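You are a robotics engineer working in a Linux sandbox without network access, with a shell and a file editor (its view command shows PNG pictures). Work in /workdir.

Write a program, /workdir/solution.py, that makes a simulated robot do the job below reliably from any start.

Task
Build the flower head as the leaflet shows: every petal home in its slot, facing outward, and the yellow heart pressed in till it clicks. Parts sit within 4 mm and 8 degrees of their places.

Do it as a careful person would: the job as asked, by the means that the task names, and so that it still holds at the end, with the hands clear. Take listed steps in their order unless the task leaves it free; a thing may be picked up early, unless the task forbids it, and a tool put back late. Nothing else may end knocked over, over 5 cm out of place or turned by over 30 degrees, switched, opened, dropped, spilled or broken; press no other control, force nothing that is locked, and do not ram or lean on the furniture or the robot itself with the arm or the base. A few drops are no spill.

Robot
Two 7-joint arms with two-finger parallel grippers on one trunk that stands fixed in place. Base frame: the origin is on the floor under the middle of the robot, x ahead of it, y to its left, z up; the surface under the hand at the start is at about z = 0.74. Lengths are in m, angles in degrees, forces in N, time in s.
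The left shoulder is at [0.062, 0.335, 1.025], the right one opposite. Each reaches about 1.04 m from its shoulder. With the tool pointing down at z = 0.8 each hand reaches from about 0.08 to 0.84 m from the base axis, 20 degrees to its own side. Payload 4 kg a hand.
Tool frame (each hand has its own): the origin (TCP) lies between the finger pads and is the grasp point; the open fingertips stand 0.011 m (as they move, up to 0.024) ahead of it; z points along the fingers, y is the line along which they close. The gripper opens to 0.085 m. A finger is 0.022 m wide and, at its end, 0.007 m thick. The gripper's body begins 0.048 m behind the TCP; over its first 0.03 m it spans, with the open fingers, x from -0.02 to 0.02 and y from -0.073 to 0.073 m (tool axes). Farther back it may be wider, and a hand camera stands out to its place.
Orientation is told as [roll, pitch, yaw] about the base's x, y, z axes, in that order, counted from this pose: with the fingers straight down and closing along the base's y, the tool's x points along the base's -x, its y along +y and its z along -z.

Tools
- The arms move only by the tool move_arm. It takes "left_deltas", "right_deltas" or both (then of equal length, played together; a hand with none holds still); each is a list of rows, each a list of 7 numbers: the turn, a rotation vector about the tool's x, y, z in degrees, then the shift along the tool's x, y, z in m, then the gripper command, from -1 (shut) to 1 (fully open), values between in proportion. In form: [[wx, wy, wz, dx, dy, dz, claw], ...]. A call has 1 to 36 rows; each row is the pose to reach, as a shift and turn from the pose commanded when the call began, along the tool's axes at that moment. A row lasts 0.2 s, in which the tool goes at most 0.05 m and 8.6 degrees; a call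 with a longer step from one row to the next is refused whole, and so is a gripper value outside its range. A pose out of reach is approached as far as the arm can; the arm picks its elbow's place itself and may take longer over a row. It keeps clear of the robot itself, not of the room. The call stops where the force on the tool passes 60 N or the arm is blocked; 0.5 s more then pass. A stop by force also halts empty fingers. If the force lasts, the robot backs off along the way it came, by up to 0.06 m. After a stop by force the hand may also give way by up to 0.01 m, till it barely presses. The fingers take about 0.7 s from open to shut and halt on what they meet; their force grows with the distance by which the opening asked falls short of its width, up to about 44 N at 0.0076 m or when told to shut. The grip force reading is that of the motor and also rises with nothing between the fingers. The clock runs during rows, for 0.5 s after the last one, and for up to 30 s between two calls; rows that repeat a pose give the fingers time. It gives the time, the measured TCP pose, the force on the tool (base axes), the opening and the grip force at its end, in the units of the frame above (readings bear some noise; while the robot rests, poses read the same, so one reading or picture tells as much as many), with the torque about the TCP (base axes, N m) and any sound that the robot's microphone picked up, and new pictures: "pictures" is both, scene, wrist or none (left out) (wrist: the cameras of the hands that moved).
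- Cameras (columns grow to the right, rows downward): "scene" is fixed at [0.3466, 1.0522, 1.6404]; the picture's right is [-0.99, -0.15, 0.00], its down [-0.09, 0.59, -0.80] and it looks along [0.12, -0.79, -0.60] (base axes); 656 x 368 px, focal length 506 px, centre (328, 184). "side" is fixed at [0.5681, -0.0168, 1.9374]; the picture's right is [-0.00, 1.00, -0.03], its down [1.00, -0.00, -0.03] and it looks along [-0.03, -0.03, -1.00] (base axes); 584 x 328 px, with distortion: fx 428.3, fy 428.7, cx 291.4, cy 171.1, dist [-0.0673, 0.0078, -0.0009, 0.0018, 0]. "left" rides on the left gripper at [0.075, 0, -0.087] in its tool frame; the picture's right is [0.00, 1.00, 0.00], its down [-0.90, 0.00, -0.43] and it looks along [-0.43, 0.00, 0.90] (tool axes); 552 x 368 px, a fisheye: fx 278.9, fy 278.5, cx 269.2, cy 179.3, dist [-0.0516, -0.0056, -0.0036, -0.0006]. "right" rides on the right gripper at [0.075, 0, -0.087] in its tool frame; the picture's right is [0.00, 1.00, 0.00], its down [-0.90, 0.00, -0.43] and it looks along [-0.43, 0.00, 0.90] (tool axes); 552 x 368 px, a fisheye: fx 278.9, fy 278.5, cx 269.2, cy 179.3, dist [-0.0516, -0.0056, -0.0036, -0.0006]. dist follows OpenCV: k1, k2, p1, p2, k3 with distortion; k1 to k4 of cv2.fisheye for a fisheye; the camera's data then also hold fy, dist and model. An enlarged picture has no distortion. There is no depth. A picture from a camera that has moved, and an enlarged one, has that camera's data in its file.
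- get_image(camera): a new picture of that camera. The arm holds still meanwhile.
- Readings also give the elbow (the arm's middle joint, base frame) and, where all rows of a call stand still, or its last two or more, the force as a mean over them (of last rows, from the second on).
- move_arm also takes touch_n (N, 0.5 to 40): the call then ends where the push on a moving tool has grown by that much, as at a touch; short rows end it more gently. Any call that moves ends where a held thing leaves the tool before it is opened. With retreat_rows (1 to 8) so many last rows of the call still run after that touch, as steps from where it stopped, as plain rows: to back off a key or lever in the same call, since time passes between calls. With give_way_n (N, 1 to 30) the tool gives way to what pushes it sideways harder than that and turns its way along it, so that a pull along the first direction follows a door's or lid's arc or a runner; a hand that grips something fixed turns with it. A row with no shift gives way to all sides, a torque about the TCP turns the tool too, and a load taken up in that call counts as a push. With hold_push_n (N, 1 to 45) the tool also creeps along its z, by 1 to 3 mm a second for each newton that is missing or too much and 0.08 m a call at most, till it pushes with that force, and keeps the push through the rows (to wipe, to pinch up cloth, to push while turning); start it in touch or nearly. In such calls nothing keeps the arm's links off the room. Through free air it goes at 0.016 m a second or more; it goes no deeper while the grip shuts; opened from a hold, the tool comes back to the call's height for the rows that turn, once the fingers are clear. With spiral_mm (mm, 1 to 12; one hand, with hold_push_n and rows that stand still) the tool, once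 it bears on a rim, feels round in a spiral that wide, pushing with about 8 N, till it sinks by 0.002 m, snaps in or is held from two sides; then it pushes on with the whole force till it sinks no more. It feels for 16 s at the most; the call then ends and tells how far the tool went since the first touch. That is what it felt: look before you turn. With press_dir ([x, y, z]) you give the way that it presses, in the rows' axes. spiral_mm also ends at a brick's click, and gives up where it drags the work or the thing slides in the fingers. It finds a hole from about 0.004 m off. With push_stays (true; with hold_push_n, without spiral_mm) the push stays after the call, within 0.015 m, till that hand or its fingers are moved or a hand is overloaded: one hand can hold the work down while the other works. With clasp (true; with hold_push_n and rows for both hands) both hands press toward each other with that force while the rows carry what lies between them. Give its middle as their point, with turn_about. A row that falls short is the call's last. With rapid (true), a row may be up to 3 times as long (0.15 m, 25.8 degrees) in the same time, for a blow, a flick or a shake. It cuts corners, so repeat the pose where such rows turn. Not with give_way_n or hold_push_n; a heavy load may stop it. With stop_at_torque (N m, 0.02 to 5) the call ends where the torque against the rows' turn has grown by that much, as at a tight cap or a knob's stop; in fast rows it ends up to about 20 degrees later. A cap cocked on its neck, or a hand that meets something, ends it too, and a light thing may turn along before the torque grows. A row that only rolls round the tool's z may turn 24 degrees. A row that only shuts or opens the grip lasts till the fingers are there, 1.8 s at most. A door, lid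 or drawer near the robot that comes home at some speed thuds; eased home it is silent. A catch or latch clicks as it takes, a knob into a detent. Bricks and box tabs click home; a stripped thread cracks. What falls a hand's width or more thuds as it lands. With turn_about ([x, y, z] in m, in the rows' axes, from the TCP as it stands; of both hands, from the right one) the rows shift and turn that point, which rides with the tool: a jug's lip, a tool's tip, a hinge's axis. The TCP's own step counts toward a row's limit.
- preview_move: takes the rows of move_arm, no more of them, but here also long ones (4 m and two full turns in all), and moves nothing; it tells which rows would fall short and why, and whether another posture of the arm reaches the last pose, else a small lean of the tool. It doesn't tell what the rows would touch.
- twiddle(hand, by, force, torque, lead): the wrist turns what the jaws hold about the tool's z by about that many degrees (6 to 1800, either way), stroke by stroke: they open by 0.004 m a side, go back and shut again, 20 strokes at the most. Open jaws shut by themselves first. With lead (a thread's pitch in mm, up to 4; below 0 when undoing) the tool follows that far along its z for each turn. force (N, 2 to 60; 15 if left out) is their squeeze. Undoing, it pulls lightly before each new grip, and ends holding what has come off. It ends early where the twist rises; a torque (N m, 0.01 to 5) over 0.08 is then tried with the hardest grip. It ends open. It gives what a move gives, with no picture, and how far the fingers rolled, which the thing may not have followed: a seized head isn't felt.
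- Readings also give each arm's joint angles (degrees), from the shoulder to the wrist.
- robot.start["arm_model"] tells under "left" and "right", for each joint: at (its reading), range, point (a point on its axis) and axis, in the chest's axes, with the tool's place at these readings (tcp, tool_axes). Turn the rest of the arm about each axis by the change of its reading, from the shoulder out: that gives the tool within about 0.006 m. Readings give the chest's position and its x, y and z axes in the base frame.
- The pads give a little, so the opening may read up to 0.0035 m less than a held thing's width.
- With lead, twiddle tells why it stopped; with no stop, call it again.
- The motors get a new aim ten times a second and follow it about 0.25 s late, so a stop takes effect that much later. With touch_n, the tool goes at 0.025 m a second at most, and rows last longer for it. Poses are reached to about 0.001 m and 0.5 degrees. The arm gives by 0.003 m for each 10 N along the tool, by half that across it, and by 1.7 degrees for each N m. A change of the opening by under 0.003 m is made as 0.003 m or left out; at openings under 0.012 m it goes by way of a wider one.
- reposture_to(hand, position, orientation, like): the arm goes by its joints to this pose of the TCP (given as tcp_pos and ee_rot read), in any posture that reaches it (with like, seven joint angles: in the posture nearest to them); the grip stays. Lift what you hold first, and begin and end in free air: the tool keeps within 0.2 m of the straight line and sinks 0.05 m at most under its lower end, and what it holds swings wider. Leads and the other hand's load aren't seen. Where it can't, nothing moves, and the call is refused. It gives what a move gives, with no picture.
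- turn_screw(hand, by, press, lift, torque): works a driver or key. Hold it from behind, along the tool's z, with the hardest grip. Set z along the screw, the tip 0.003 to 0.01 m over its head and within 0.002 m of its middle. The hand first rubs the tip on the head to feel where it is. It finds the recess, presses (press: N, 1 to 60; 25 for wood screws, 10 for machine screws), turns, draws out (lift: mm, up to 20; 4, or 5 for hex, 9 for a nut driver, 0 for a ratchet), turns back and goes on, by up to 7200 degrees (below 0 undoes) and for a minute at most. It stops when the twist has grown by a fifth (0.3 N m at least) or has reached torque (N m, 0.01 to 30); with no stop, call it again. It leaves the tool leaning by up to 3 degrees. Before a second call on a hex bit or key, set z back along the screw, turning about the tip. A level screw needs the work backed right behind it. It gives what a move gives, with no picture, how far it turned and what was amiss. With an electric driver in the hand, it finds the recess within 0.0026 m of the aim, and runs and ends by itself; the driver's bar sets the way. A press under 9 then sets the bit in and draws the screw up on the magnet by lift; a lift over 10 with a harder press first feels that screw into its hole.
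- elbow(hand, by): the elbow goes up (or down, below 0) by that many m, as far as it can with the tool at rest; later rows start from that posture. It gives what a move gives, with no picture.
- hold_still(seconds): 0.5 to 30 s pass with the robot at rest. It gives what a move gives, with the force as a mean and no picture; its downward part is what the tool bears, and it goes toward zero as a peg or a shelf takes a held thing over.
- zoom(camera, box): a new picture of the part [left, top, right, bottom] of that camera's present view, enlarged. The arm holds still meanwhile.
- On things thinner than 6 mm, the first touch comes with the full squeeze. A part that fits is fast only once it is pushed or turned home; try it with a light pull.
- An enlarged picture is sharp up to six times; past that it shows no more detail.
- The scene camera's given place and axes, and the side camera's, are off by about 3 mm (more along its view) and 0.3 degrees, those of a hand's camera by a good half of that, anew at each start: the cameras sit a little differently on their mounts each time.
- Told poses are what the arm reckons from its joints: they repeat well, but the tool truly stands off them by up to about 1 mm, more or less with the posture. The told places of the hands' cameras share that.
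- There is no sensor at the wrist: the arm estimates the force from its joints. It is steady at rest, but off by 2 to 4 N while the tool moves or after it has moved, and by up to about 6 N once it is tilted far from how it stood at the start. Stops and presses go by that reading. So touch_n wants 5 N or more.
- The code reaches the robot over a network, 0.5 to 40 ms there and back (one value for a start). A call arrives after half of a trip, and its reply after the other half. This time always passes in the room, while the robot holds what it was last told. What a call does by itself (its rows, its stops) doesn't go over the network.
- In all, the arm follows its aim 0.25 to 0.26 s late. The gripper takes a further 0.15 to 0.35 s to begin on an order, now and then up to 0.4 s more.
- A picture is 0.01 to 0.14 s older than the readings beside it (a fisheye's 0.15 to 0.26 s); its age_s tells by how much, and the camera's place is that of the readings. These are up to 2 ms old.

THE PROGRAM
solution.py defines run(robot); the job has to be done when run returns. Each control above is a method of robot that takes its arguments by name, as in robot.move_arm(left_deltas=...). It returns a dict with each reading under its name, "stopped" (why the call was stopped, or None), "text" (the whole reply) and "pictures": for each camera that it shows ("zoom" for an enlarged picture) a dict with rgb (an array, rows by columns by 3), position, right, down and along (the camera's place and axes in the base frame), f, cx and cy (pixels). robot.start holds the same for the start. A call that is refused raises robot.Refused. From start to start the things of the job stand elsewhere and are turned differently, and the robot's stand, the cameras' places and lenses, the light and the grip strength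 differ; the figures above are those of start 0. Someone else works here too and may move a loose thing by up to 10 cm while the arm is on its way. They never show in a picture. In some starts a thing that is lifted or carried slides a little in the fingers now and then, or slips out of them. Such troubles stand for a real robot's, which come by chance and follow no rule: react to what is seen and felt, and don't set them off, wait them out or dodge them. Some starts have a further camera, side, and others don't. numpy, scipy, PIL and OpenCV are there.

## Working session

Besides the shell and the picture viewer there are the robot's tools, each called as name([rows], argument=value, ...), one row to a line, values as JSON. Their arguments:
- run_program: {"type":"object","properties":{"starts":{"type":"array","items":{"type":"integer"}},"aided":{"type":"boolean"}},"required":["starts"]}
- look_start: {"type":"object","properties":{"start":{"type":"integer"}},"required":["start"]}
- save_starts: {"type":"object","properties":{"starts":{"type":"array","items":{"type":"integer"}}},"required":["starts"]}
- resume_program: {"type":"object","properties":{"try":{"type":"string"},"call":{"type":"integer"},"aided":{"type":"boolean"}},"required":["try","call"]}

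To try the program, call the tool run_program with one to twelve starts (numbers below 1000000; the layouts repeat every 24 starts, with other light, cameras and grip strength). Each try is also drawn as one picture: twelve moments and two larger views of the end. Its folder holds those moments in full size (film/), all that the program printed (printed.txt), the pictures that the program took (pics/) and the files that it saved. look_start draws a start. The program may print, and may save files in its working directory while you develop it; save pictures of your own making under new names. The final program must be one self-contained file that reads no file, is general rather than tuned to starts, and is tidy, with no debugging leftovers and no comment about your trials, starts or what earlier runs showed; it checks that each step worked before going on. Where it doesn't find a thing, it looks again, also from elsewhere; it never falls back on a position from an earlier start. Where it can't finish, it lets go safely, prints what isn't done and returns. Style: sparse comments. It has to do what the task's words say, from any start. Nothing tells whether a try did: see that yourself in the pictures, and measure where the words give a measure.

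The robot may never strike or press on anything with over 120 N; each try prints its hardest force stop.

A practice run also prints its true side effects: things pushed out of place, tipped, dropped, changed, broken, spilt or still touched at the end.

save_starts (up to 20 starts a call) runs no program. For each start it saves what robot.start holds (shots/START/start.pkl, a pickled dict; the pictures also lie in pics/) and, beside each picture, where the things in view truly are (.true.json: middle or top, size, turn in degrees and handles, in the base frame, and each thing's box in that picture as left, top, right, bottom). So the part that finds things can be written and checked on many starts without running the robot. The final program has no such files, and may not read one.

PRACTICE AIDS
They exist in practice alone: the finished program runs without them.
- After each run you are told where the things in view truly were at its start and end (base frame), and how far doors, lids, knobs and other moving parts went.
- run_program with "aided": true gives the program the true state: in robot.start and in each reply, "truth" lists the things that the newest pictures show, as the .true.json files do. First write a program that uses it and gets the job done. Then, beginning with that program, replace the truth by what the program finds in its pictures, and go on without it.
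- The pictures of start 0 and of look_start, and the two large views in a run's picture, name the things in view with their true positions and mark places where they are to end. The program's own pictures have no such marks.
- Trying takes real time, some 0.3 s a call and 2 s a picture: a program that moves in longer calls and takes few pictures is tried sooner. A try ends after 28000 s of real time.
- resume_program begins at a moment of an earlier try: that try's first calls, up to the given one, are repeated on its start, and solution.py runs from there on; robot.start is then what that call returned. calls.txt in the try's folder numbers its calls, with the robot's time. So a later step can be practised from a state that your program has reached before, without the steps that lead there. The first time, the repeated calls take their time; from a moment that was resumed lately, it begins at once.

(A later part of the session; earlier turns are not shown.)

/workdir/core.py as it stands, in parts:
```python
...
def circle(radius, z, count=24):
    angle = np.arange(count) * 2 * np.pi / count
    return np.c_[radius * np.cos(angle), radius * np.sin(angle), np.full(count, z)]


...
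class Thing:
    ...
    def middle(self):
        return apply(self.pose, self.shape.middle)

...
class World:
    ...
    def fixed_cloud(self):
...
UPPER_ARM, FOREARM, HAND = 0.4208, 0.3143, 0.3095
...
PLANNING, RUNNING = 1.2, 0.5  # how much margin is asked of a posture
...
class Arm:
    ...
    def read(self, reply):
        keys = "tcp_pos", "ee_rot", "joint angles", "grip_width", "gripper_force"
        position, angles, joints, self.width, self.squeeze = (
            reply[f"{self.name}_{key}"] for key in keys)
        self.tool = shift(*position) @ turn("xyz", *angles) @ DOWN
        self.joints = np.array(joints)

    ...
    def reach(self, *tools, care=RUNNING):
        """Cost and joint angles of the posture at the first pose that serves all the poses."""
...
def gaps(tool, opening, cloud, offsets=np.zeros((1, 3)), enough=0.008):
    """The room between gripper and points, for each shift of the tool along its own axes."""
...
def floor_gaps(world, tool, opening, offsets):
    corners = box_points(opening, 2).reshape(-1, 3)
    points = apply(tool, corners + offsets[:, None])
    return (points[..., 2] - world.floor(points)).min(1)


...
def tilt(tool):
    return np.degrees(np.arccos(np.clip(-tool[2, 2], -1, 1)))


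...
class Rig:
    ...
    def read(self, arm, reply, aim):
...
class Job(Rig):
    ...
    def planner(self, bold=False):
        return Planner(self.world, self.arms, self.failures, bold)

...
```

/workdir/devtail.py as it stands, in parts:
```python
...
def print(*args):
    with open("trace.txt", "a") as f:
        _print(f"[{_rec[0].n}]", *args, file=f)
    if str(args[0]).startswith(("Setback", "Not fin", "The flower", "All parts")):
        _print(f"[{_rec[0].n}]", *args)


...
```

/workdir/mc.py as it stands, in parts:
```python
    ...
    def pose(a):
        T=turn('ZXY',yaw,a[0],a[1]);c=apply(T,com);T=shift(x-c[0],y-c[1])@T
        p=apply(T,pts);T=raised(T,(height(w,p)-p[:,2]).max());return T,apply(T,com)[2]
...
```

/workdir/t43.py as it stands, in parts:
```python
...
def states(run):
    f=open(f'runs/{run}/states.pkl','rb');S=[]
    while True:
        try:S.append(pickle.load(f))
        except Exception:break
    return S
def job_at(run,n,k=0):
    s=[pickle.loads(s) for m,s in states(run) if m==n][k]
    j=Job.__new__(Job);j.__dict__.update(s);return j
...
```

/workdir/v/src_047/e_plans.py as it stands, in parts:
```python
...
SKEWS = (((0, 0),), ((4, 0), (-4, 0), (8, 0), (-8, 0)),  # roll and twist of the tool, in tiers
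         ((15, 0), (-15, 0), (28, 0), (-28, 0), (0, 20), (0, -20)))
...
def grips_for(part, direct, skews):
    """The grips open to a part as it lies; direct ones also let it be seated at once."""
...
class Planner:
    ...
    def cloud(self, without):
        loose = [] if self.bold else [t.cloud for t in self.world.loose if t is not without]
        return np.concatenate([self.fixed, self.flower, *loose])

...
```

```bash
cd /workdir; cat src/g_job.py
```

```text
# ---------------------------------------------------------------- the job

OUTLOOKS = ((-0.10, 0.08, 35), (0.03, 0.12, 38), (0.06, 0.36, 32), (-0.04, 0.48, 28),
            (-0.17, 0.42, 30), (-0.17, 0.22, 32))  # from the board's middle, and the lean
ENTRY, SHOW_HEIGHTS = 0.021, (0.13, 0.105, HOVER)
SLIDES = ((0, 0), (6, 2), (3, 12), (3, -12),  # of a held part: mm down, degrees about the pads
          *product([1], (28, -28, 44, -44, 60, -60, 76)))
TOUCH_N, PRESS_N, CLICK_N = 7, 14, (17, 25, 34)
HOME_MM, HOME_DEGREES = 3, 6.5


class Stuck(Exception):
    """There is no way left to go on."""


class Job(Rig):
    def __init__(self, robot):
        super().__init__(robot)
        self.surveys = self.setbacks = self.doubts = self.tries = self.misses = 0
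        self.stale, self.calibrated, self.direct = True, False, True
        self.checked, self.failures = 0, []

    def planner(self, bold=False):
        return Planner(self.world, self.arms, self.failures, bold)

    def nearest_arm(self):
        return min(self.arms, key=lambda arm: norm(arm.tool[:3, 3] - self.world.hub.middle))

    def pictures(self, arm, poses, points=None, patient=True):
        """Views from those of the poses that the hand can get to."""
        views = []
        for pose in poses:
            with suppress(Setback):
                self.travel(arm, pose, patient=patient, opening=OPEN)
                views.append(self.look(arm, points))
        return views

    def close_ups(self, arm, thing, count=3):
        """Views of a thing from different sides."""
        spread = 0.08 if thing.kind == HUB else 0.05
        points = np.concatenate([thing.cloud + spread * way for way in (*np.eye(3), *-np.eye(3))])
        views = []
        for hand, bearing in product((arm, self.partner(arm)), (0, 90, 180, 135, 45, -60)):
            if len(views) < count:
                pose = facing(thing.middle, (bearing + 9 * self.setbacks) * hand.side, 58, 0.32, 22)
                views += self.pictures(hand, [pose], points)
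        return views

    def survey_views(self):
        """Pictures from over the whole table, from a little elsewhere each time."""
        views, n = [], self.surveys
        self.surveys += 1
        if not n:
            views = [self.view(arm, arm.lens) for arm in self.arms]
        board = find_board(views) if views else self.world.board
        middle = (np.mean(AREA_X), 0) if board is None else board[:2, 3]
        for arm in self.arms:
            self.park(self.partner(arm))
            views += self.pictures(arm, [
                upright(middle[0] + x + 0.02 * np.sin(2 * n),
                        middle[1] + (y + 0.04 * np.sin(3 * n)) * arm.side, 1.06, lean,
                        20 * np.sin(1.3 * n)) for x, y, lean in OUTLOOKS])
        return views

    def calibrate(self, views):
        """Finds from the hub how each hand's camera sits on its mount."""
        hub = self.world.hub
        for arm in self.arms[::-1]:
            own = [view for view in views if view.mount is arm.mount and view.sees(hub.middle)]
            poses = [facing(hub.middle, 165 * arm.side, 76, 0.27, 12, spin * arm.side)
                     for spin in (75, 170, 265)]
            own += self.pictures(arm, poses, hub.cloud)
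            self.world.fit_hub(own, mount=arm.mount)
        self.calibrated = True

    def survey(self):
        world, views = self.world, self.survey_views()
        if world.hub is None:
            world.board = find_board(views)
        if world.board is None:
            raise Setback("the board isn't in sight")
        if world.leaflet is None:
            world.leaflet = find_leaflet(views, world.board)
        world.hide_leaflet(views)
        if not (world.hub and world.fit_hub(best_views(views, world.hub.middle))
                or world.find_hub(views)):
            raise Setback("the hub isn't in sight")
        if not self.calibrated:
            self.calibrate(views)
        self.follow_up(world.find_parts(views))
        world.find_clutter(views, 0.03 * min(self.setbacks, 4))
        self.stale = bool(world.missing()) and self.surveys == 1

    def follow_up(self, unexplained):
        """Takes a closer look at a few places where a missing part may lie."""
        visited = []
        for place, kinds in unexplained:
            kinds = [kind for kind in kinds if kind in self.world.missing()]
            known = [*visited, *(part.middle for part in self.world.loose)]
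            if kinds and len(visited) < 3 and all(norm(place - other) > 0.03 for other in known):
                visited.append(place)
                arm = min(self.arms, key=lambda each: norm(each.shoulder - place))
                self.look_for(arm, Thing(kinds[0], shift(*place - SHAPES[kinds[0]].middle)), kinds)

    def look_for(self, arm, guess, kinds):
        """Lists the loose part that close-ups show about there; None if they show none."""
        world, views = self.world, self.close_ups(arm, guess)
        world.hide_leaflet(views)
        found = world.identify(views, guess.middle, kinds, world.things)
        if found:
            world.loose.append(found)
        return found

    def fetch(self, kind):
        plan = self.planner().next_plan(kind)
        if plan is None and self.doubts > 1:
            plan = self.planner(bold=True).next_plan(kind)
        if plan is None:
            self.doubts += 1
            if self.doubts > 4:
                raise Stuck(f"no {NAMES[kind]} that can be taken is in sight")
            raise Setback(f"no {NAMES[kind]} to take")
        self.failures.append(plan)
        plan.way_out = self.planner().way_inland(plan)
        way_in = self.approach(plan)
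        if plan.push is not None:
            return self.push(plan)
        self.pick(plan, way_in)
        self.failures.pop()
        self.direct, self.tries, self.doubts = plan.direct, 0, 0

    def approach(self, plan):
        """Brings the hand close to the part and measures its pose anew from there."""
        arm, part, grip, world = plan.arm, plan.part, plan.grip, self.world
        way_in = [moved(plan.tool, step) for step in plan.way_in]
        shifts = waypoints(plan.way_in) @ plan.tool[:3, :3]
        roomy = gaps(plan.tool, OPEN, self.planner().cloud(None), shifts).min() > 0.006
        self.travel(arm, way_in[0], plan.tool, moved(plan.tool, plan.way_out[-1]),
                    opening=OPEN if roomy else max(0.06, plan.opening))
        self.glide(arm, *way_in[1:], rest=1)
        seen = replace(part)
        score = world.fit_part(seen, [self.look(arm, part.cloud)], world.others(part),
                               (6, 4, 3, 2, 1, 1), (4, 4, 1, 3, 3, 4))
        turned = apart(seen.pose, part.pose)[1]
        if score > 0.45 and norm(seen.middle - part.middle) < 0.009 and turned < 25:
            part.pose = seen.pose
        elif self.planner().setbacks(arm, part, grip) < 5:
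            self.glide(arm, *way_in[1::-1])
            raise Setback(f"the {NAMES[part.kind]} isn't where it was")
        return way_in

    def push(self, plan):
        arm, tool = plan.arm, plan.tool
        self.world.attempts["pushes"] += 1
        self.stale = True
        self.fingers(arm, 0)
        self.trim(arm, backed(tool, 0.04))
        self.move(arm, tool, step=0.005, touch_n=TOUCH_N)
        self.move(arm, moved(arm.aim, plan.push), step=0.004, touch_n=TOUCH_N)
        clear = moved(arm.aim, -0.004 * unit(plan.push))
        away = backed(clear, LOOK_BACK)
        self.glide(arm, clear, away, at_least(away, CARRY_Z), step=0.02)

    def pick(self, plan, way_in):
        arm, part, grip, tool = plan.arm, plan.part, plan.grip, plan.tool
        self.fingers(arm, plan.opening)
        self.trim(arm, backed(tool, 0.04))
        touched = self.move(arm, tool, step=0.005, touch_n=TOUCH_N + 2)
        if not touched or apart(arm.tool, tool)[0] < 4 * MM:
            self.fingers(arm, grip.width - 2 * MM if part.sunk and grip.skew else 0)
        slack = HOLDS[grip.hold][1]
        if not -slack < (arm.width - grip.width) / MM < slack + grip.skew / 10:
            self.fingers(arm, plan.opening)
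            self.move(arm, *way_in[::-1])
            raise Setback(f"the {NAMES[part.kind]} wasn't gripped")
        self.world.loose.remove(part)
        arm.held, arm.grip = part, grip.fixed(grip.settled @ plan.offset)
        part.sunk, start = False, arm.aim
        self.move(arm, moved(start, plan.way_out[0]), step=0.006)
        arm.opening = 0
        self.glide(arm, *(moved(start, step) for step in plan.way_out[1:]), step=0.02)

    def posts(self, arm, goal):
        """Places from which the other hand sees what this one holds, best those from its side."""
        watcher, part = self.partner(arm), arm.held
        target = np.r_[self.world.hub.middle[:2], round(part.pose[2, 3], 2)]
        lowered = arm.body(arm.nearest(goal, arm.joints))
        found = []
        for elevation, bearing in product((12, 26), (100, 135, 65)):
            post = facing(target, bearing * watcher.side, elevation, 0.35, 36)
            joints = watcher.reach(post)[1]
            if joints is not None and ball_gap(watcher.body(joints), lowered) > 0.025:
                sight = unit(part.pose[:3, 3] - (post @ CAMERA)[:3, 3])
                end_on = abs(sight @ part.pose[:3, 0]) * (part.kind < HEART)
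                moves = apart(post, watcher.aim)[0] > 0.02
                found.append((end_on ** 2 + elevation / 25 + 0.3 * moves, post))
        posts = [post for _, post in sorted(found, key=lambda entry: entry[0])]
        first = self.misses % 3
        return posts[first:] + posts[:first]

    def watch(self, arm, goal):
        """A view by the other hand of the held part and the hub under it."""
        watcher = self.partner(arm)
        points = np.r_[arm.held.cloud + 0.01 * UP, self.world.hub.middle + circle(0.06, 0)]
        for post in self.posts(arm, goal):
            if apart(post, watcher.aim)[0] < 0.02 and watcher.opening == OPEN:
                return self.look(watcher, points)
            for view in self.pictures(watcher, [post], points, patient=False):
                return view
        return None

    def register(self, view, part):
        """Brings the other hand's view in line with the hub; tells how far it may be off (mm)."""
        pose, match = self.world.match_hub([view], [part], (2, 2, 2, 0.05, 0.05, 0.3), (3, 2, 1, 1),
                                           slop=0.01)
        if match.support < 0.6 or match.count < 25:
            return 1.5
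        view.told = moved(view.told, self.world.hub.pose[:3, 3] - pose[:3, 3])
        return 0.4

    def look_down(self, arm, index):
        """A view of the held part and the hub, whose place it corrects; None if that has gone."""
        part, world = arm.held, self.world
        part.pose = arm.tool @ inv(arm.grip.settled)
        around = [apply(world.seat_pose(*slot), circle(0.035, 0, 8))
                  for slot in ((part.kind, index), (HEART, 0))]
        view = self.look(arm, np.concatenate([part.cloud, *around]))
        return view if world.fit_hub([view], [part]) else None

    def find_hub_again(self, arm):
        """Looks about for the hub without putting the held part down."""
        world, watcher = self.world, self.partner(arm)
        views = [self.look(arm), *self.pictures(watcher, [
            facing(world.hub.middle, bearing * watcher.side, 42, 0.42, 25)
            for bearing in (135, 100, 65)], patient=False)]
        world.hide_leaflet(views)
        for view in views:
            view.clear &= 1 - grow(view.draw(arm.held), 2)
        before = world.hub.pose
        if not (world.fit_hub(views) or world.find_hub(views)):
            raise Setback("the hub isn't in sight")
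        distance, angle = apart(before, world.hub.pose)
        if distance > 5 * MM or angle > 4:
            raise Setback("the hub has been moved")

    def inspect(self, arm, index, goal):
        """Measures the hub's place and how the part sits in the fingers; False if it can't."""
        part, own = arm.held, self.look_down(arm, index)
        if own is None:
            self.find_hub_again(arm)
            own = self.look(arm, part.cloud)
        side = self.watch(arm, goal)
        views, slop = ([own, side], (0.3, self.register(side, part))) if side else ([own], 0.3)
        best, best_support = None, 0.65 - 0.05 * self.misses
        leeway = (5, 2, 5, 12, 15, 12) if part.kind == HEART else (5, 0.3, 5, 0.7, 15, 0.7)
        pads = hold_frame(part.kind, arm.grip.hold)
        for slide, pitch in SLIDES:
            if best_support > (0.93 if abs(pitch) < 20 else 0.75):
                break
            pose = raised(part.pose, -slide * MM) @ pads @ turn("y", pitch) @ inv(pads)
            seen = replace(part, held=True, pose=pose)
            match = fit(seen, views, self.world.things, leeway, (8, 6, 4, 3, 2, 1, 1),
                        arm.tool[:3, :3], slop)
            if match.support > best_support and match.count > 20:
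                best, best_support = seen, match.support + 0.03
        if best:
            arm.grip = arm.grip.fixed(inv(best.pose) @ arm.tool)
        return best is not None or self.misses > 5

    def seat_tool(self, arm, index, spin):
        return self.world.seat_pose(arm.held.kind, index) @ turn("z", spin) @ arm.grip.settled

    def choose_seat(self, arm):
        _, index, spin = self.planner().best_seat(arm, arm.held, arm.grip, np.zeros(1))
        return None if index is None else (index, spin)

    def deliver(self, arm):
        world, kind = self.world, arm.held.kind
        self.tries += 1
        if self.tries > 9 or self.misses > 12:
            raise Stuck(f"a {NAMES[kind]} won't go in")
        choice = self.direct and self.tries < 5 and self.choose_seat(arm)
        if not choice:
            return self.lay_down(arm)
        slot = kind, choice[0]
        world.attempts[slot] += 1
        if not self.try_seat(arm, *choice):
            self.misses += 1
            return None
        world.seated[slot] = world.seated_part(*slot)
        self.let_go(arm)
        view = self.look(arm, np.r_[world.seated[slot].cloud, world.hub.middle + circle(0.04, 0)])
        self.confirm(arm, [slot], [view])
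        self.setbacks = self.misses = 0

    def try_seat(self, arm, index, spin):
        tool = self.seat_tool(arm, index, spin)
        height = next((h for h in SHOW_HEIGHTS if arm.reach(raised(tool, h), tool)[0] < 5), HOVER)
        self.travel(arm, raised(tool, height), tool)
        if not self.inspect(arm, index, tool):
            self.direct = self.tries < 2
            return False
        planned, tool, planner = tool, self.seat_tool(arm, index, spin), self.planner()
        if apart(planned, tool)[1] > 20 or planner.placing_costs(
                arm, arm.grip, tool @ inv(arm.grip.settled), planner.cloud(None))[0] == np.inf:
            return False
        self.glide(arm, raised(tool, height - 0.02), raised(tool, ENTRY), step=0.025, rest=1)
        near = self.look_down(arm, index)
        if (near or self.misses) and self.insert(arm, index, spin):
            return True
        self.glide(arm, raised(arm.aim, 0.02), raised(arm.aim, 0.05), step=0.01)
        return False

    def insert(self, arm, index, spin):
        """Feels the tang into its slot and pushes it home; False where it doesn't go."""
        tool = self.seat_tool(arm, index, spin)

        def height():
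            return arm.tool[2, 3] - tool[2, 3]

        self.clicked = False
        self.trim(arm, raised(tool, ENTRY - 0.002))
        self.move(arm, raised(tool, 0.005), step=0.002, touch_n=TOUCH_N)
        if height() > 0.011 and self.misses > 2:
            self.move(arm, arm.aim, rest=2, hold_push_n=9, spiral_mm=3,
                      press_dir=(-tool[2, :3]).tolist())
        if height() > 0.011:
            return False
        if arm.held.kind == HEART:
            self.press_till_click(arm)
            return True
        self.press(arm, PRESS_N)
        return abs(height()) < 0.0035

    def press(self, arm, force):
        self.move(arm, raised(arm.aim, -0.008 - force * 0.8 * MM), step=0.002, touch_n=force)

    def press_till_click(self, arm):
        for force in CLICK_N:
            if not self.clicked:
                self.press(arm, force)

    def press_from_above(self):
        """Pushes on the heart's top with shut fingers."""
        self.world.attempts["presses"] += 1
        self.checked = HEART
        arm, (x, y, z) = self.nearest_arm(), self.world.seated[HEART, 0].cloud.T
        tool = upright(x.mean(), y.mean(), z.max() + FINGERTIP + 0.012)
        self.travel(arm, raised(tool, 0.03), tool)
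        self.fingers(arm, 0)
        self.move(arm, raised(tool, -0.015), step=0.003, touch_n=TOUCH_N)
        self.press_till_click(arm)
        self.glide(arm, raised(tool, 0.05), step=0.02)

    def is_home(self, slot, views):
        world, thing = self.world, self.world.seated[slot]
        seen, play = replace(thing), 1 if thing.kind == HEART else 5
        score = world.fit_part(seen, views, world.others(thing), (4, 3, 2, 1),
                               (3, 3, 3, play, play, 4))
        distance, angle = apart(seen.pose, thing.pose)
        return (score > 0.35 and distance < HOME_MM * MM
                and (angle < HOME_DEGREES or thing.kind == HEART))

    def confirm(self, arm, slots, views):
        """Checks that these seats are filled, with a closer look where that is in doubt."""
        world = self.world
        world.fit_hub(views)
        for slot in slots:
            if not self.is_home(slot, views):
                closer = self.close_ups(arm, world.seated[slot])
                if not (world.fit_hub(closer) or self.is_home(slot, closer)):
                    world.find_hub(closer)
                if not self.is_home(slot, closer):
                    del world.seated[slot]
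                    self.checked = min(self.checked, slot[0])
                    raise Setback(f"a {NAMES[slot[0]]} isn't home")

    def check_rings(self, count):
        """Looks the flower over once a ring is full."""
        arm = self.nearest_arm()
        self.confirm(arm, list(self.world.seated), self.close_ups(arm, self.world.hub))
        self.checked = count

    def let_go(self, arm):
        arm.held, gripped = None, arm.width
        for extra in (0, 3.5, 7, 11):  # petals on both sides can keep the fingers from parting
            self.fingers(arm, max(arm.grip.release, gripped + 3.5 * MM) + extra * MM)
            if arm.width > gripped + 2 * MM:
                break
        away = backed(arm.aim, arm.grip.retreat)
        self.glide(arm, away, raised(away, 0.06), step=0.015)
        self.fingers(arm, OPEN)

    def lay_down(self, arm):
        part, world = arm.held, self.world
        _, pose, rest = self.planner().best_spot(arm, part, arm.grip, np.zeros(1))
        if pose is None:
            raise Setback(f"no room to lay the {NAMES[part.kind]} down")
        tool = pose @ arm.grip.settled
        world.attempts[area(rest)] += 1
        self.travel(arm, raised(tool, HOVER), tool)
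        world.attempts[area(rest)] -= 1
        self.glide(arm, raised(tool, 0.02), step=0.02)
        self.move(arm, tool, step=0.003, touch_n=TOUCH_N)
        self.let_go(arm)
        part.pose = rest
        found = self.look_for(arm, part, [part.kind])
        if found is None or found.pose[2, :3] @ rest[2, :3] < 0.8:
            world.attempts[slant(pose)] += 2
        if found is None:
            raise Setback(f"the {NAMES[part.kind]} isn't where it was laid")
        found.cleared = True

    def step(self):
        """Does the next thing that is due; False once the flower is whole."""
        holder = next((arm for arm in self.arms if arm.held), None)
        due = next((kind for kind in range(len(RINGS)) if self.world.free_seats(kind)), len(RINGS))
        if holder:
            self.deliver(holder)
        elif self.stale:
            self.survey()
        elif self.checked < due:
            self.check_rings(due)
        elif due < len(RINGS):
            self.fetch(due)
        elif not self.clicked and self.world.attempts["presses"] < 2:
            self.press_from_above()
        else:
            return False
        return True

    def work(self):
        for _ in range(200):
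            try:
                if not self.step():
                    return
            except (Setback, self.robot.Refused, ValueError) as setback:
                print(f"Setback: {setback}.")
                self.setbacks += 1
                self.stale |= not isinstance(setback, NoWay) or self.setbacks % 3 == 0
                if self.setbacks > 10:
                    raise Stuck("too many setbacks in a row") from setback
        raise Stuck("too many steps")

    def withdraw(self):
        """Puts down what is still held and takes the hands out of the way."""
        for arm in self.arms:
            with suppress(Setback, self.robot.Refused):
                if arm.held:
                    self.lay_down(arm)
            with suppress(Setback, self.robot.Refused):
                if arm.held:
                    self.move(arm, raised(arm.aim, BOARD_Z - arm.aim[2, 3]), step=0.005, touch_n=5)
                    self.let_go(arm)
        for arm in self.arms * 2:
            with suppress(Setback, self.robot.Refused):
                self.park(arm)


def run(robot):
    job = Job(robot)
    try:
        job.work()
        print("The flower head is built." if job.clicked else
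              "All parts are in, but the heart wasn't heard to click.")
    except Exception as reason:
        missing = {NAMES[kind]: len(job.world.free_seats(kind)) for kind in range(len(RINGS))}
        print(f"Not finished: {reason}. Seats still empty: {missing}.")
    finally:
        job.withdraw()
```

```bash
cd /workdir; cat t43.py t45.py devtail.py res.sh; cat pics.py
```

```text
from dev import *
def states(run):
    f=open(f'runs/{run}/states.pkl','rb');S=[]
    while True:
        try:S.append(pickle.load(f))
        except Exception:break
    return S
def job_at(run,n,k=0):
    s=[pickle.loads(s) for m,s in states(run) if m==n][k]
    j=Job.__new__(Job);j.__dict__.update(s);return j
if __name__=='__main__':
    j=job_at('036_start14',489);arm=j.arms[1];part=arm.held;w=j.world
    print(arm.aim[:3,3],tilt(arm.aim),arm.joints,j.arms[0].aim[:3,3], 'board',w.board[:3,3],'leaflet',w.leaflet[:3,3])
    _,pose,rest=j.planner().best_spot(arm,part,arm.grip,np.zeros(1))
    tool=pose@arm.grip.settled;goal=raised(tool,HOVER);print(goal[:3,3],tilt(goal))
    obstacles=j.obstacles();partner=j.partner(arm);avoid=partner.body(partner.joints)
    for route in routes(arm,goal,(tool,)):
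        postures=np.array([q for _,q in route]);ahead=[arm.nearest(p,postures[-1]) for p in (goal,tool)]
        postures=np.r_[postures,ahead[:1]]
        way=np.array([arm.body(q) for a,b in zip(postures,postures[1:]) for q in np.linspace(a,b,int(np.abs(b-a).max()/4)+2)])
        d,i=obstacles.query(way[...,:3]);room=d-way[...,3]
        needed=np.clip(room[[0,-1]].min(0)-0.003,-0.01,0.012)
        k=np.unravel_index((room-needed).argmin(),room.shape)
        print([p[:3,3].round(3).tolist() for p,_ in route],np.round(postures[[0,-1]]),'gap',round(ball_gap(np.concatenate(way),avoid),3),'worst',k,len(way),round(room[k],3),round(needed[k[1]],3),obstacles.data[i[k]])
    print(w.clutter[norm(w.clutter[:,:2]-arm.aim[:2,3],axis=1)<0.25].shape)
"""replan logged picks with the present source"""
from t43 import *
for run in sys.argv[1:]:
    S=states(run);print(run)
    T=open(f'runs/{run}/printed.txt').read().splitlines()
    for n,s in S:
        old=[l for l in T if l.startswith(f'[{n}] PICK') and l.endswith('False')]
        if not old: continue
        s=pickle.loads(s)
        if any(a.held for a in s['arms']) or s['stale']: continue
        for a in s['arms']: a.posts=np.r_[POSTS,[[*a.shoulder*[1,-1,1],0.09]]]
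        w=s['world'];due=next(k for k in range(4) if w.free_seats(k))
        if s['checked']<due: continue
        p=Planner(w,s['arms'],s['failures']).next_plan(due)
        print('  ',old[0][:90],'=>',p.arm.name,p.part.kind,p.grip.hold,p.grip.lean,p.grip.skew,round(tilt(p.tool)),p.offset[:3,3]/MM,round(p.cost,1),p.direct)


# ======== development wrapper (not part of the final program)
import pickle, time, traceback, os, sys, types
RESUME = None


def _pack(reply):
    if not isinstance(reply, dict):
        return reply
    out = dict(reply)
    if out.get("pictures"):
        out["pictures"] = {k: {**p, "rgb": cv2.imencode(".png", p["rgb"])[1]} for k, p in out["pictures"].items()}
    return out


class _Recorder:
    def __init__(self, robot):
        self.robot, self.start, self.Refused = robot, robot.start, robot.Refused
        self.file = open("log.pkl", "wb")
        self.n = self.refused = 0
        pickle.dump(("start", {}, _pack(robot.start)), self.file)

    def __getattr__(self, name):
        def call(**kw):
            self.n += 1
            try:
                reply = getattr(self.robot, name)(**kw)
            except self.Refused as e:
                self.refused += 1
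                pickle.dump((name, kw, str(e)), self.file); self.file.flush()
                raise
            pickle.dump((name, kw, _pack(reply)), self.file); self.file.flush()
            return reply
        return call


_core = sys.modules["core"] = types.ModuleType("core")
for _c in (Thing, World, Arm, Grip, Taking):
    _c.__module__ = "core"
    setattr(_core, _c.__name__, _c)
_run, _step, _print = run, Job.step, print
_rec = []


def print(*args):
    with open("trace.txt", "a") as f:
        _print(f"[{_rec[0].n}]", *args, file=f)
    if str(args[0]).startswith(("Setback", "Not fin", "The flower", "All parts")):
        _print(f"[{_rec[0].n}]", *args)


def _saving_step(self):
    try:
        return _saving_step2(self)
    except (Setback, Stuck, self.robot.Refused):
        raise
    except Exception:
        _print(traceback.format_exc())
        raise


def _saving_step2(self):
    lenses = [arm.lens for arm in self.arms]
    for arm in self.arms:
        arm.lens = {k: v for k, v in arm.lens.items() if k != "rgb"}
    state = {k: v for k, v in self.__dict__.items() if k != "robot"}
    with open("states.pkl", "ab") as f:
        pickle.dump((self.robot.n, pickle.dumps(state)), f)
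    for arm, lens in zip(self.arms, lenses):
        arm.lens = lens
    return _step(self)


Job.step = _saving_step


def _delta(a, b):
    return (difference(np.eye(4), inv(a) @ b) * np.repeat([1000, 57.3], 3)).round(1)


def _wrap(name, before=None, after=None, cls=Job):
    plain = getattr(cls, name)

    def wrapped(self, *args, **kw):
        note = before and before(self, *args)
        result = plain(self, *args, **kw)
        if after:
            after(self, result, note, *args)
        return result
    setattr(cls, name, wrapped)


_fits = []
_fit, _fit_part = fit, World.fit_part


def fit(*args, **kw):
    _fits[:] = _fits[-3:] + [_fit(*args, **kw)]
    return _fits[-1]


_wrap("fit_part", None, lambda s, r, n, thing, *a: setattr(World, "last", (round(r, 2), thing.pose)), World)
_wrap("survey", None, lambda s, *a: print("found", dict(Counter(t.kind for t in s.world.loose)), [(t.kind, (t.pose[:3, 3] * 1000).round().tolist(), Rotation.from_matrix(t.pose[:3, :3]).as_euler("ZXY", degrees=True).round().tolist()) for t in s.world.loose if not t.sunk]))
_wrap("approach", lambda s, p: print("PICK", p.arm.name, NAMES[p.part.kind], p.part.sunk, p.grip.hold, p.grip.lean, p.grip.skew, round(tilt(p.tool)), p.offset[:3, 3] / MM, round(p.cost, 1), p.direct))
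_wrap("find_hub_again", lambda s, *a: print("hub again"))
_wrap("inspect", lambda s, arm, *a: arm.grip.settled, lambda s, r, was, arm, *a: print("hover", r, round(_fits[-1].support, 2), _fits[-1].count, _delta(inv(was), inv(arm.grip.settled))))
_wrap("look_down", None, lambda s, r, *a: r or print("look_down FAILED"))
_wrap("insert", None, lambda s, r, n, arm, *a: print("in" if r else "NOT IN", difference(s.seat_tool(arm, *a), arm.tool)[:3] / MM))
_wrap("press", None, lambda s, r, n, arm, force: force > PRESS_N and print("press", force, s.clicked))
_wrap("press_from_above", lambda *a: print("FROM ABOVE"))
_wrap("is_home", None, lambda s, r, n, slot, views: (not r or World.last[0] < 0.6 - 0.15 * (slot[0] == HEART) or apart(s.world.seated[slot].pose, World.last[1])[0] > 2 * MM) and print("   home?", r, slot, len(views), World.last[0], _delta(s.world.seated[slot].pose, World.last[1])))
_wrap("lay_down", None, lambda s, *a: print("laid"))


def run(robot):
    np.set_printoptions(precision=1, suppress=True, linewidth=170)
    rec = _Recorder(robot)
    _rec[:] = [rec]
    if os.environ.get("X") or RESUME:
        def init(self, robot):
            with open(f"/workdir/runs/{RESUME[0]}/states.pkl", "rb") as f:
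                while (entry := pickle.load(f))[0] != RESUME[1]:
                    pass
            self.__dict__.update(pickle.loads(entry[1]), robot=robot)
            for arm in self.arms:
                arm.lens["rgb"] = np.zeros((368, 552, 3), np.uint8)
        Job.__init__ = init
    try:
        _run(rec)
    except Exception:
        _print(traceback.format_exc())
    _print("cpu", round(time.process_time()), "calls", rec.n, "refused", rec.refused)
_wrap("follow_up", lambda s, u: print("unexplained", [(p * 1000).round() for p, k in u][:5], "missing", s.world.missing()))
_wrap("look_for", None, lambda s, r, n, arm, guess, kinds: guess.pose[2, 2] == 1 and print("look_for", guess.middle * 1000, r and (r.kind, r.middle * 1000)))
#!/bin/sh
# res.sh run n | res.sh
cd /workdir
if [ -z "$1" ]; then sed -i "s/^RESUME = .*/RESUME = None/" devtail.py; else sed -i "s/^RESUME = .*/RESUME = ('$1', $2)/" devtail.py
python3 -c "
from dev import *
L=load_log('runs/$1/log.pkl');print('call',$2-sum(isinstance(l[2],str) for l in L[:$2+1]))"; fi
./build.sh
"""pics.py run n,n,n [cols] [scale]"""
from dev import *
L=load_log(f'runs/{sys.argv[1]}/log.pkl');ims=[]
for n in map(int,sys.argv[2].split(',')):
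    im=list(unpack(L[n][2])['pictures'].values())[0]['rgb'][...,::-1].copy();cv2.putText(im,str(n),(4,20),0,.7,(255,255,255),2);ims.append(im)
mont(ims,int(sys.argv[3]) if len(sys.argv)>3 else 3,'v/a.png',float(sys.argv[4]) if len(sys.argv)>4 else 1)
```

```bash
cd /workdir; sed -n 160,200p src/e_plans.py; cat > t64.py <<'E'
from t43 import *
S=states('054_start1118');print([n for n,_ in S][-14:])
j=job_at('054_start1118',547);w=j.world
p=[t for t in w.loose if t.kind==1][0]
print(p.pose.round(3),p.middle,'board',w.board[:3,3],'leaflet',w.leaflet.round(3))
c=w.clutter;print('clutter near',c[norm(c[:,:2]-p.middle[:2],axis=1)<0.15].shape)
import matplotlib;matplotlib.use('Agg');import matplotlib.pyplot as plt
f=w.fixed_cloud();plt.figure(figsize=(12,9));plt.scatter(-f[:,1],f[:,0],c=f[:,2],s=4);plt.colorbar();plt.plot(-p.cloud[:,1],p.cloud[:,0],'r.',ms=1);plt.axis('equal');plt.xlim(-0.1,0.7);plt.ylim(0.5,1.1);plt.savefig('v/a.png')
pl=j.planner()
for sk in SKEWS:
    G=list(grips_for(p,False,sk));print(len(G))
    for g in G[:60]:
        tool=p.pose@g.taken
        r=j.arms[1].reach(tool,care=PLANNING)[0]; r2=j.arms[1].reach(tool)[0]
        wrist=tool[:3,3]-HAND*tool[:3,2]
        print(g.hold,g.lean,g.skew,round(tilt(tool)),r,r2,round(norm(wrist-j.arms[1].shoulder),3),floor_gaps(w,tool,g.width+0.008,g.offsets).max().round(4),gaps(tool,g.width+0.008,pl.cloud(p),g.offsets).max().round(4))
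E
python3 t64.py 2>&1 | head -120
```

```text
    def __init__(self, world, arms, failures=(), bold=False):
        self.world, self.arms, self.failures, self.bold = world, arms, failures, bold
        self.fixed = world.fixed_cloud()
        self.flower = np.concatenate([t.cloud for t in (world.hub, *world.seated.values())])
        self.spots = {}

    def cloud(self, without):
        loose = [] if self.bold else [t.cloud for t in self.world.loose if t is not without]
        return np.concatenate([self.fixed, self.flower, *loose])

    def later(self, part):
        """The planner for the time when only one seat is left for that part."""
        world = copy(self.world)
        world.loose = [t for t in world.loose if t.kind > part.kind]
        world.seated = {(kind, index): world.seated_part(kind, index)
                        for kind in range(part.kind + 1) for index in range(RINGS[kind][0])}
        del world.seated[part.kind, (self.world.free_seats(part.kind) or [0])[0]]
        return Planner(world, self.arms)

    def takings(self, part, grips):
        cloud = self.cloud(part)
        cloud = cloud[norm(cloud - part.middle, axis=1) < 0.55]
        neighbours = [t.cloud for t in self.world.loose
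                      if t is not part and norm(t.middle - part.middle) < 0.2]
        trees = cKDTree(self.flower), cKDTree(np.concatenate([np.zeros((1, 3)), *neighbours]))
        body = (part.cloud[part.shape.cloud[:, 2] > 0] if part.sunk else part.cloud)[::2]
        for grip in grips:
            tool = part.pose @ grip.taken
            back, free = -tool[:3, 2], UP * (0.022 if part.sunk else 0.008)
            for detour in (0, 0.06, 0.12):
                corner = back * max(LOOK_BACK, detour)
                way_in = [corner + UP * max(0, CARRY_Z - tool[2, 3] - corner[2]), corner,
                          back * LOOK_BACK]
                corner = free + back * detour
                way_out = [free, corner, corner + UP * max(0.02, CARRY_Z - tool[2, 3] - corner[2])]
                costs = {arm: arm.reach(moved(tool, way_in[0]), tool, moved(tool, way_out[2]),
                                        care=PLANNING)[0] for arm in self.arms}
                if min(costs.values()) == np.inf:
                    break
                inward, outward = waypoints(way_in), waypoints(way_out)
[463, 473, 491, 501, 504, 547, 547, 587, 587, 627, 627, 668, 668, 709]
[[ 0.66  -0.682  0.315  0.884]
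 [ 0.212 -0.233 -0.949 -0.275]
 [ 0.72   0.694 -0.009  0.748]
 [ 0.     0.     0.     1.   ]] [ 0.92  -0.307  0.773] board [0.643 0.05  0.749] leaflet [[ 0.864  0.065  0.499  0.856]
 [-0.057  0.998 -0.033  0.036]
 [-0.5    0.     0.866  0.74 ]
 [ 0.     0.     0.     1.   ]]
clutter near (689, 3)
Traceback (most recent call last):
  File "/workdir/t64.py", line 7, in <module>
    import matplotlib;matplotlib.use('Agg');import matplotlib.pyplot as plt
    ^^^^^^^^^^^^^^^^^
ModuleNotFoundError: No module named 'matplotlib'
```

```bash
cd /workdir; python3 - <<'E'
s=open('t64.py').read()
s=s.replace("import matplotlib;matplotlib.use('Agg');import matplotlib.pyplot as plt\n","")
import re
s=re.sub(r"f=w.fixed_cloud\(\);plt.*\n","""f=w.fixed_cloud();im=np.full((900,1200,3),255,np.uint8)
def px(q):return int((0.1-q[1])*1500),int((1.1-q[0])*1500)
for q in f[np.argsort(f[:,2])]:cv2.circle(im,px(q),4,tuple(int(v) for v in cv2.applyColorMap(np.uint8([[np.clip((q[2]-0.74)/0.3,0,1)*255]]),cv2.COLORMAP_JET)[0,0]),-1)
for q in p.cloud:cv2.circle(im,px(q),1,(255,0,255),-1)
cv2.imwrite('v/a.png',im)
""",s)
open('t64.py','w').write(s)
E
python3 t64.py 2>&1 | tail -n +9 | head -100
```

```text
clutter near (689, 3)
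32
block -135 0 59 inf inf 0.968 -0.0126 -0.0323
block -135 0 59 inf inf 0.968 -0.0126 -0.0323
block -120 0 51 inf inf 1.003 -0.0115 -0.0237
block -120 0 51 inf inf 1.003 -0.0115 -0.0237
block -105 0 46 inf inf 1.032 -0.0094 -0.0332
block -105 0 46 inf inf 1.032 -0.0094 -0.0332
block -90 0 44 inf inf 1.054 -0.0061 -0.0027
block -90 0 44 inf inf 1.054 -0.0061 -0.014
tang -135 0 60 0.42300953803581787 0.42300953803581787 0.64 -0.0064 -0.0024
tang -135 0 60 0.1699228667321306 0.1699228667321306 0.64 -0.0064 -0.0043
tang -120 0 53 1.1396303525508868 1.1396303525508868 0.597 -0.0048 -0.0027
tang -120 0 53 0.3233402867847007 0.3233402867847007 0.597 -0.0048 -0.0027
tang -105 0 48 0.9913528785283827 0.9913528785283827 0.582 -0.0039 0.0002
tang -105 0 48 0.792638463687121 0.792638463687121 0.582 -0.0039 0.0002
tang -90 0 46 0.31552041471253 0.31552041471253 0.597 -0.0019 -0.001
tang -90 0 46 0.6926609809182893 0.6926609809182893 0.597 -0.0019 -0.001
tang -75 0 48 0.0600012181854294 0.0600012181854294 0.64 -0.004 -0.0043
tang -75 0 48 0.19392080840409412 0.19392080840409412 0.64 -0.004 0.0005
tang -60 0 53 0.11583889725182249 0.11583889725182249 0.702 -0.0049 -0.0286
tang -60 0 53 0.31104863324516874 0.31104863324516874 0.702 -0.0049 -0.0286
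blade -60 0 22 inf inf 0.809 0.0307 -0.0177
blade -60 0 22 inf inf 0.809 0.0307 -0.0177
blade -45 0 17 inf inf 0.894 0.0322 0.0052
blade -45 0 17 inf inf 0.894 0.0322 -0.0038
blade -30 0 24 inf inf 0.976 0.0313 0.008
blade -30 0 24 inf inf 0.976 0.0313 0.008
blade -15 0 35 inf inf 1.051 0.0306 0.008
blade -15 0 35 inf inf 1.051 0.0306 0.008
blade 0 0 49 inf inf 1.116 0.0304 0.008
blade 0 0 49 inf inf 1.116 0.0304 0.008
blade 15 0 63 inf inf 1.168 0.0119 0.008
blade 15 0 63 inf inf 1.168 0.0309 0.008
84
block -150 4 65 inf inf 0.911 -0.0077 -0.038
block -150 8 63 inf inf 0.891 -0.0071 -0.0287
block -150 4 65 inf inf 0.911 -0.0116 -0.038
block -150 8 63 inf inf 0.891 -0.0109 -0.0287
block -135 4 56 inf inf 0.95 -0.0119 -0.0432
block -135 4 62 inf inf 0.987 -0.0133 -0.0166
block -135 8 53 inf inf 0.931 -0.0112 -0.0419
block -135 8 66 inf inf 1.004 -0.0154 -0.014
block -135 4 56 inf inf 0.95 -0.0119 -0.0432
block -135 4 62 inf inf 0.987 -0.0133 -0.0166
block -135 8 53 inf inf 0.931 -0.0112 -0.0419
block -135 8 66 inf inf 1.004 -0.0154 -0.014
block -120 4 48 inf inf 0.985 -0.0107 -0.0247
block -120 4 55 inf inf 1.02 -0.0122 -0.0233
block -120 8 44 inf inf 0.966 -0.0099 -0.0402
block -120 8 58 inf inf 1.037 -0.0128 -0.0211
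block -120 4 48 inf inf 0.985 -0.0107 -0.0247
block -120 4 55 inf inf 1.02 -0.0122 -0.0233
block -120 8 44 inf inf 0.966 -0.0099 -0.0402
block -120 8 58 inf inf 1.037 -0.0128 -0.0211
block -105 4 42 inf inf 1.014 -0.0086 -0.0385
block -105 4 50 inf inf 1.049 -0.0101 -0.0259
block -105 8 38 inf inf 0.996 -0.0077 -0.0403
block -105 8 54 inf inf 1.065 -0.0107 -0.0219
block -105 4 42 inf inf 1.014 -0.0086 -0.0385
block -105 4 50 inf inf 1.049 -0.0101 -0.0259
block -105 8 38 inf inf 0.996 -0.0077 -0.0403
block -105 8 54 inf inf 1.065 -0.0107 -0.0219
block -90 4 40 inf inf 1.037 -0.0053 -0.0025
block -90 4 48 inf inf 1.071 -0.0069 -0.0026
block -90 8 36 inf inf 1.019 -0.0044 -0.0025
block -90 8 52 inf inf 1.086 -0.0076 -0.0032
block -90 4 40 inf inf 1.037 -0.0053 -0.014
block -90 4 48 inf inf 1.071 -0.0069 -0.0139
block -90 8 36 inf inf 1.019 -0.0044 -0.0136
block -90 8 52 inf inf 1.086 -0.0076 -0.0129
tang -150 8 63 inf 1.6740533413438765 0.729 -0.0072 -0.0051
tang -150 8 63 inf 1.6740533413438765 0.729 -0.0072 -0.0064
tang -135 4 64 0.7905561196787821 0.7905561196787821 0.628 -0.0128 -0.0055
tang -135 4 57 0.28750283841036967 0.28750283841036967 0.654 -0.0047 -0.0041
tang -135 8 54 0.09413146174324416 0.09413146174324416 0.669 -0.0042 -0.0028
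tang -135 4 64 0.22611536118061548 0.22611536118061548 0.628 -0.0128 -0.0055
tang -135 4 57 0.10559805355047011 0.10559805355047011 0.654 -0.0047 -0.0041
tang -135 8 54 0.08568979058765915 0.08568979058765915 0.669 -0.0042 -0.0028
tang -120 4 56 0.6488092257330429 0.6488092257330429 0.584 -0.0053 -0.0043
tang -120 4 49 0.7115622042155856 0.7115622042155856 0.612 -0.0043 0.0007
tang -120 8 60 0.964046573894439 0.964046573894439 0.573 -0.0101 -0.0032
tang -120 8 46 0.07482282182381399 0.07482282182381399 0.628 -0.0038 0.0034
tang -120 4 56 0.6488092257330429 0.6488092257330429 0.584 -0.0053 -0.0043
tang -120 4 49 0.11809019259747754 0.11809019259747754 0.612 -0.0043 0.0007
tang -120 8 60 0.964046573894439 0.964046573894439 0.573 -0.0101 -0.0032
tang -120 8 46 0.07482282182381399 0.07482282182381399 0.628 -0.0038 0.0034
tang -105 4 52 1.5587441513176317 1.5587441513176317 0.569 -0.0049 -0.003
tang -105 4 44 0.564826609090568 0.564826609090568 0.597 -0.0033 0.0029
tang -105 8 56 1.8449436046488537 1.8449436046488537 0.558 -0.0054 -0.0019
tang -105 8 40 0.10923490783127329 0.10923490783127329 0.614 -0.0026 0.0057
tang -105 4 52 1.308320053311902 1.308320053311902 0.569 -0.0049 -0.003
tang -105 4 44 0.3912652527395578 0.3912652527395578 0.597 -0.0033 0.0029
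tang -105 8 56 1.8152366984651553 1.8152366984651553 0.558 -0.0054 -0.0019
tang -105 8 40 0.10923490783127329 0.10923490783127329 0.614 -0.0026 0.0057
100
block -165 28 60 inf inf 0.751 -0.0097 -0.0089
block -165 28 60 inf inf 0.751 -0.0201 -0.0089
block -150 15 58 inf inf 0.857 -0.0097 -0.0217
block -150 28 49 inf inf 0.792 -0.0063 -0.0106
```

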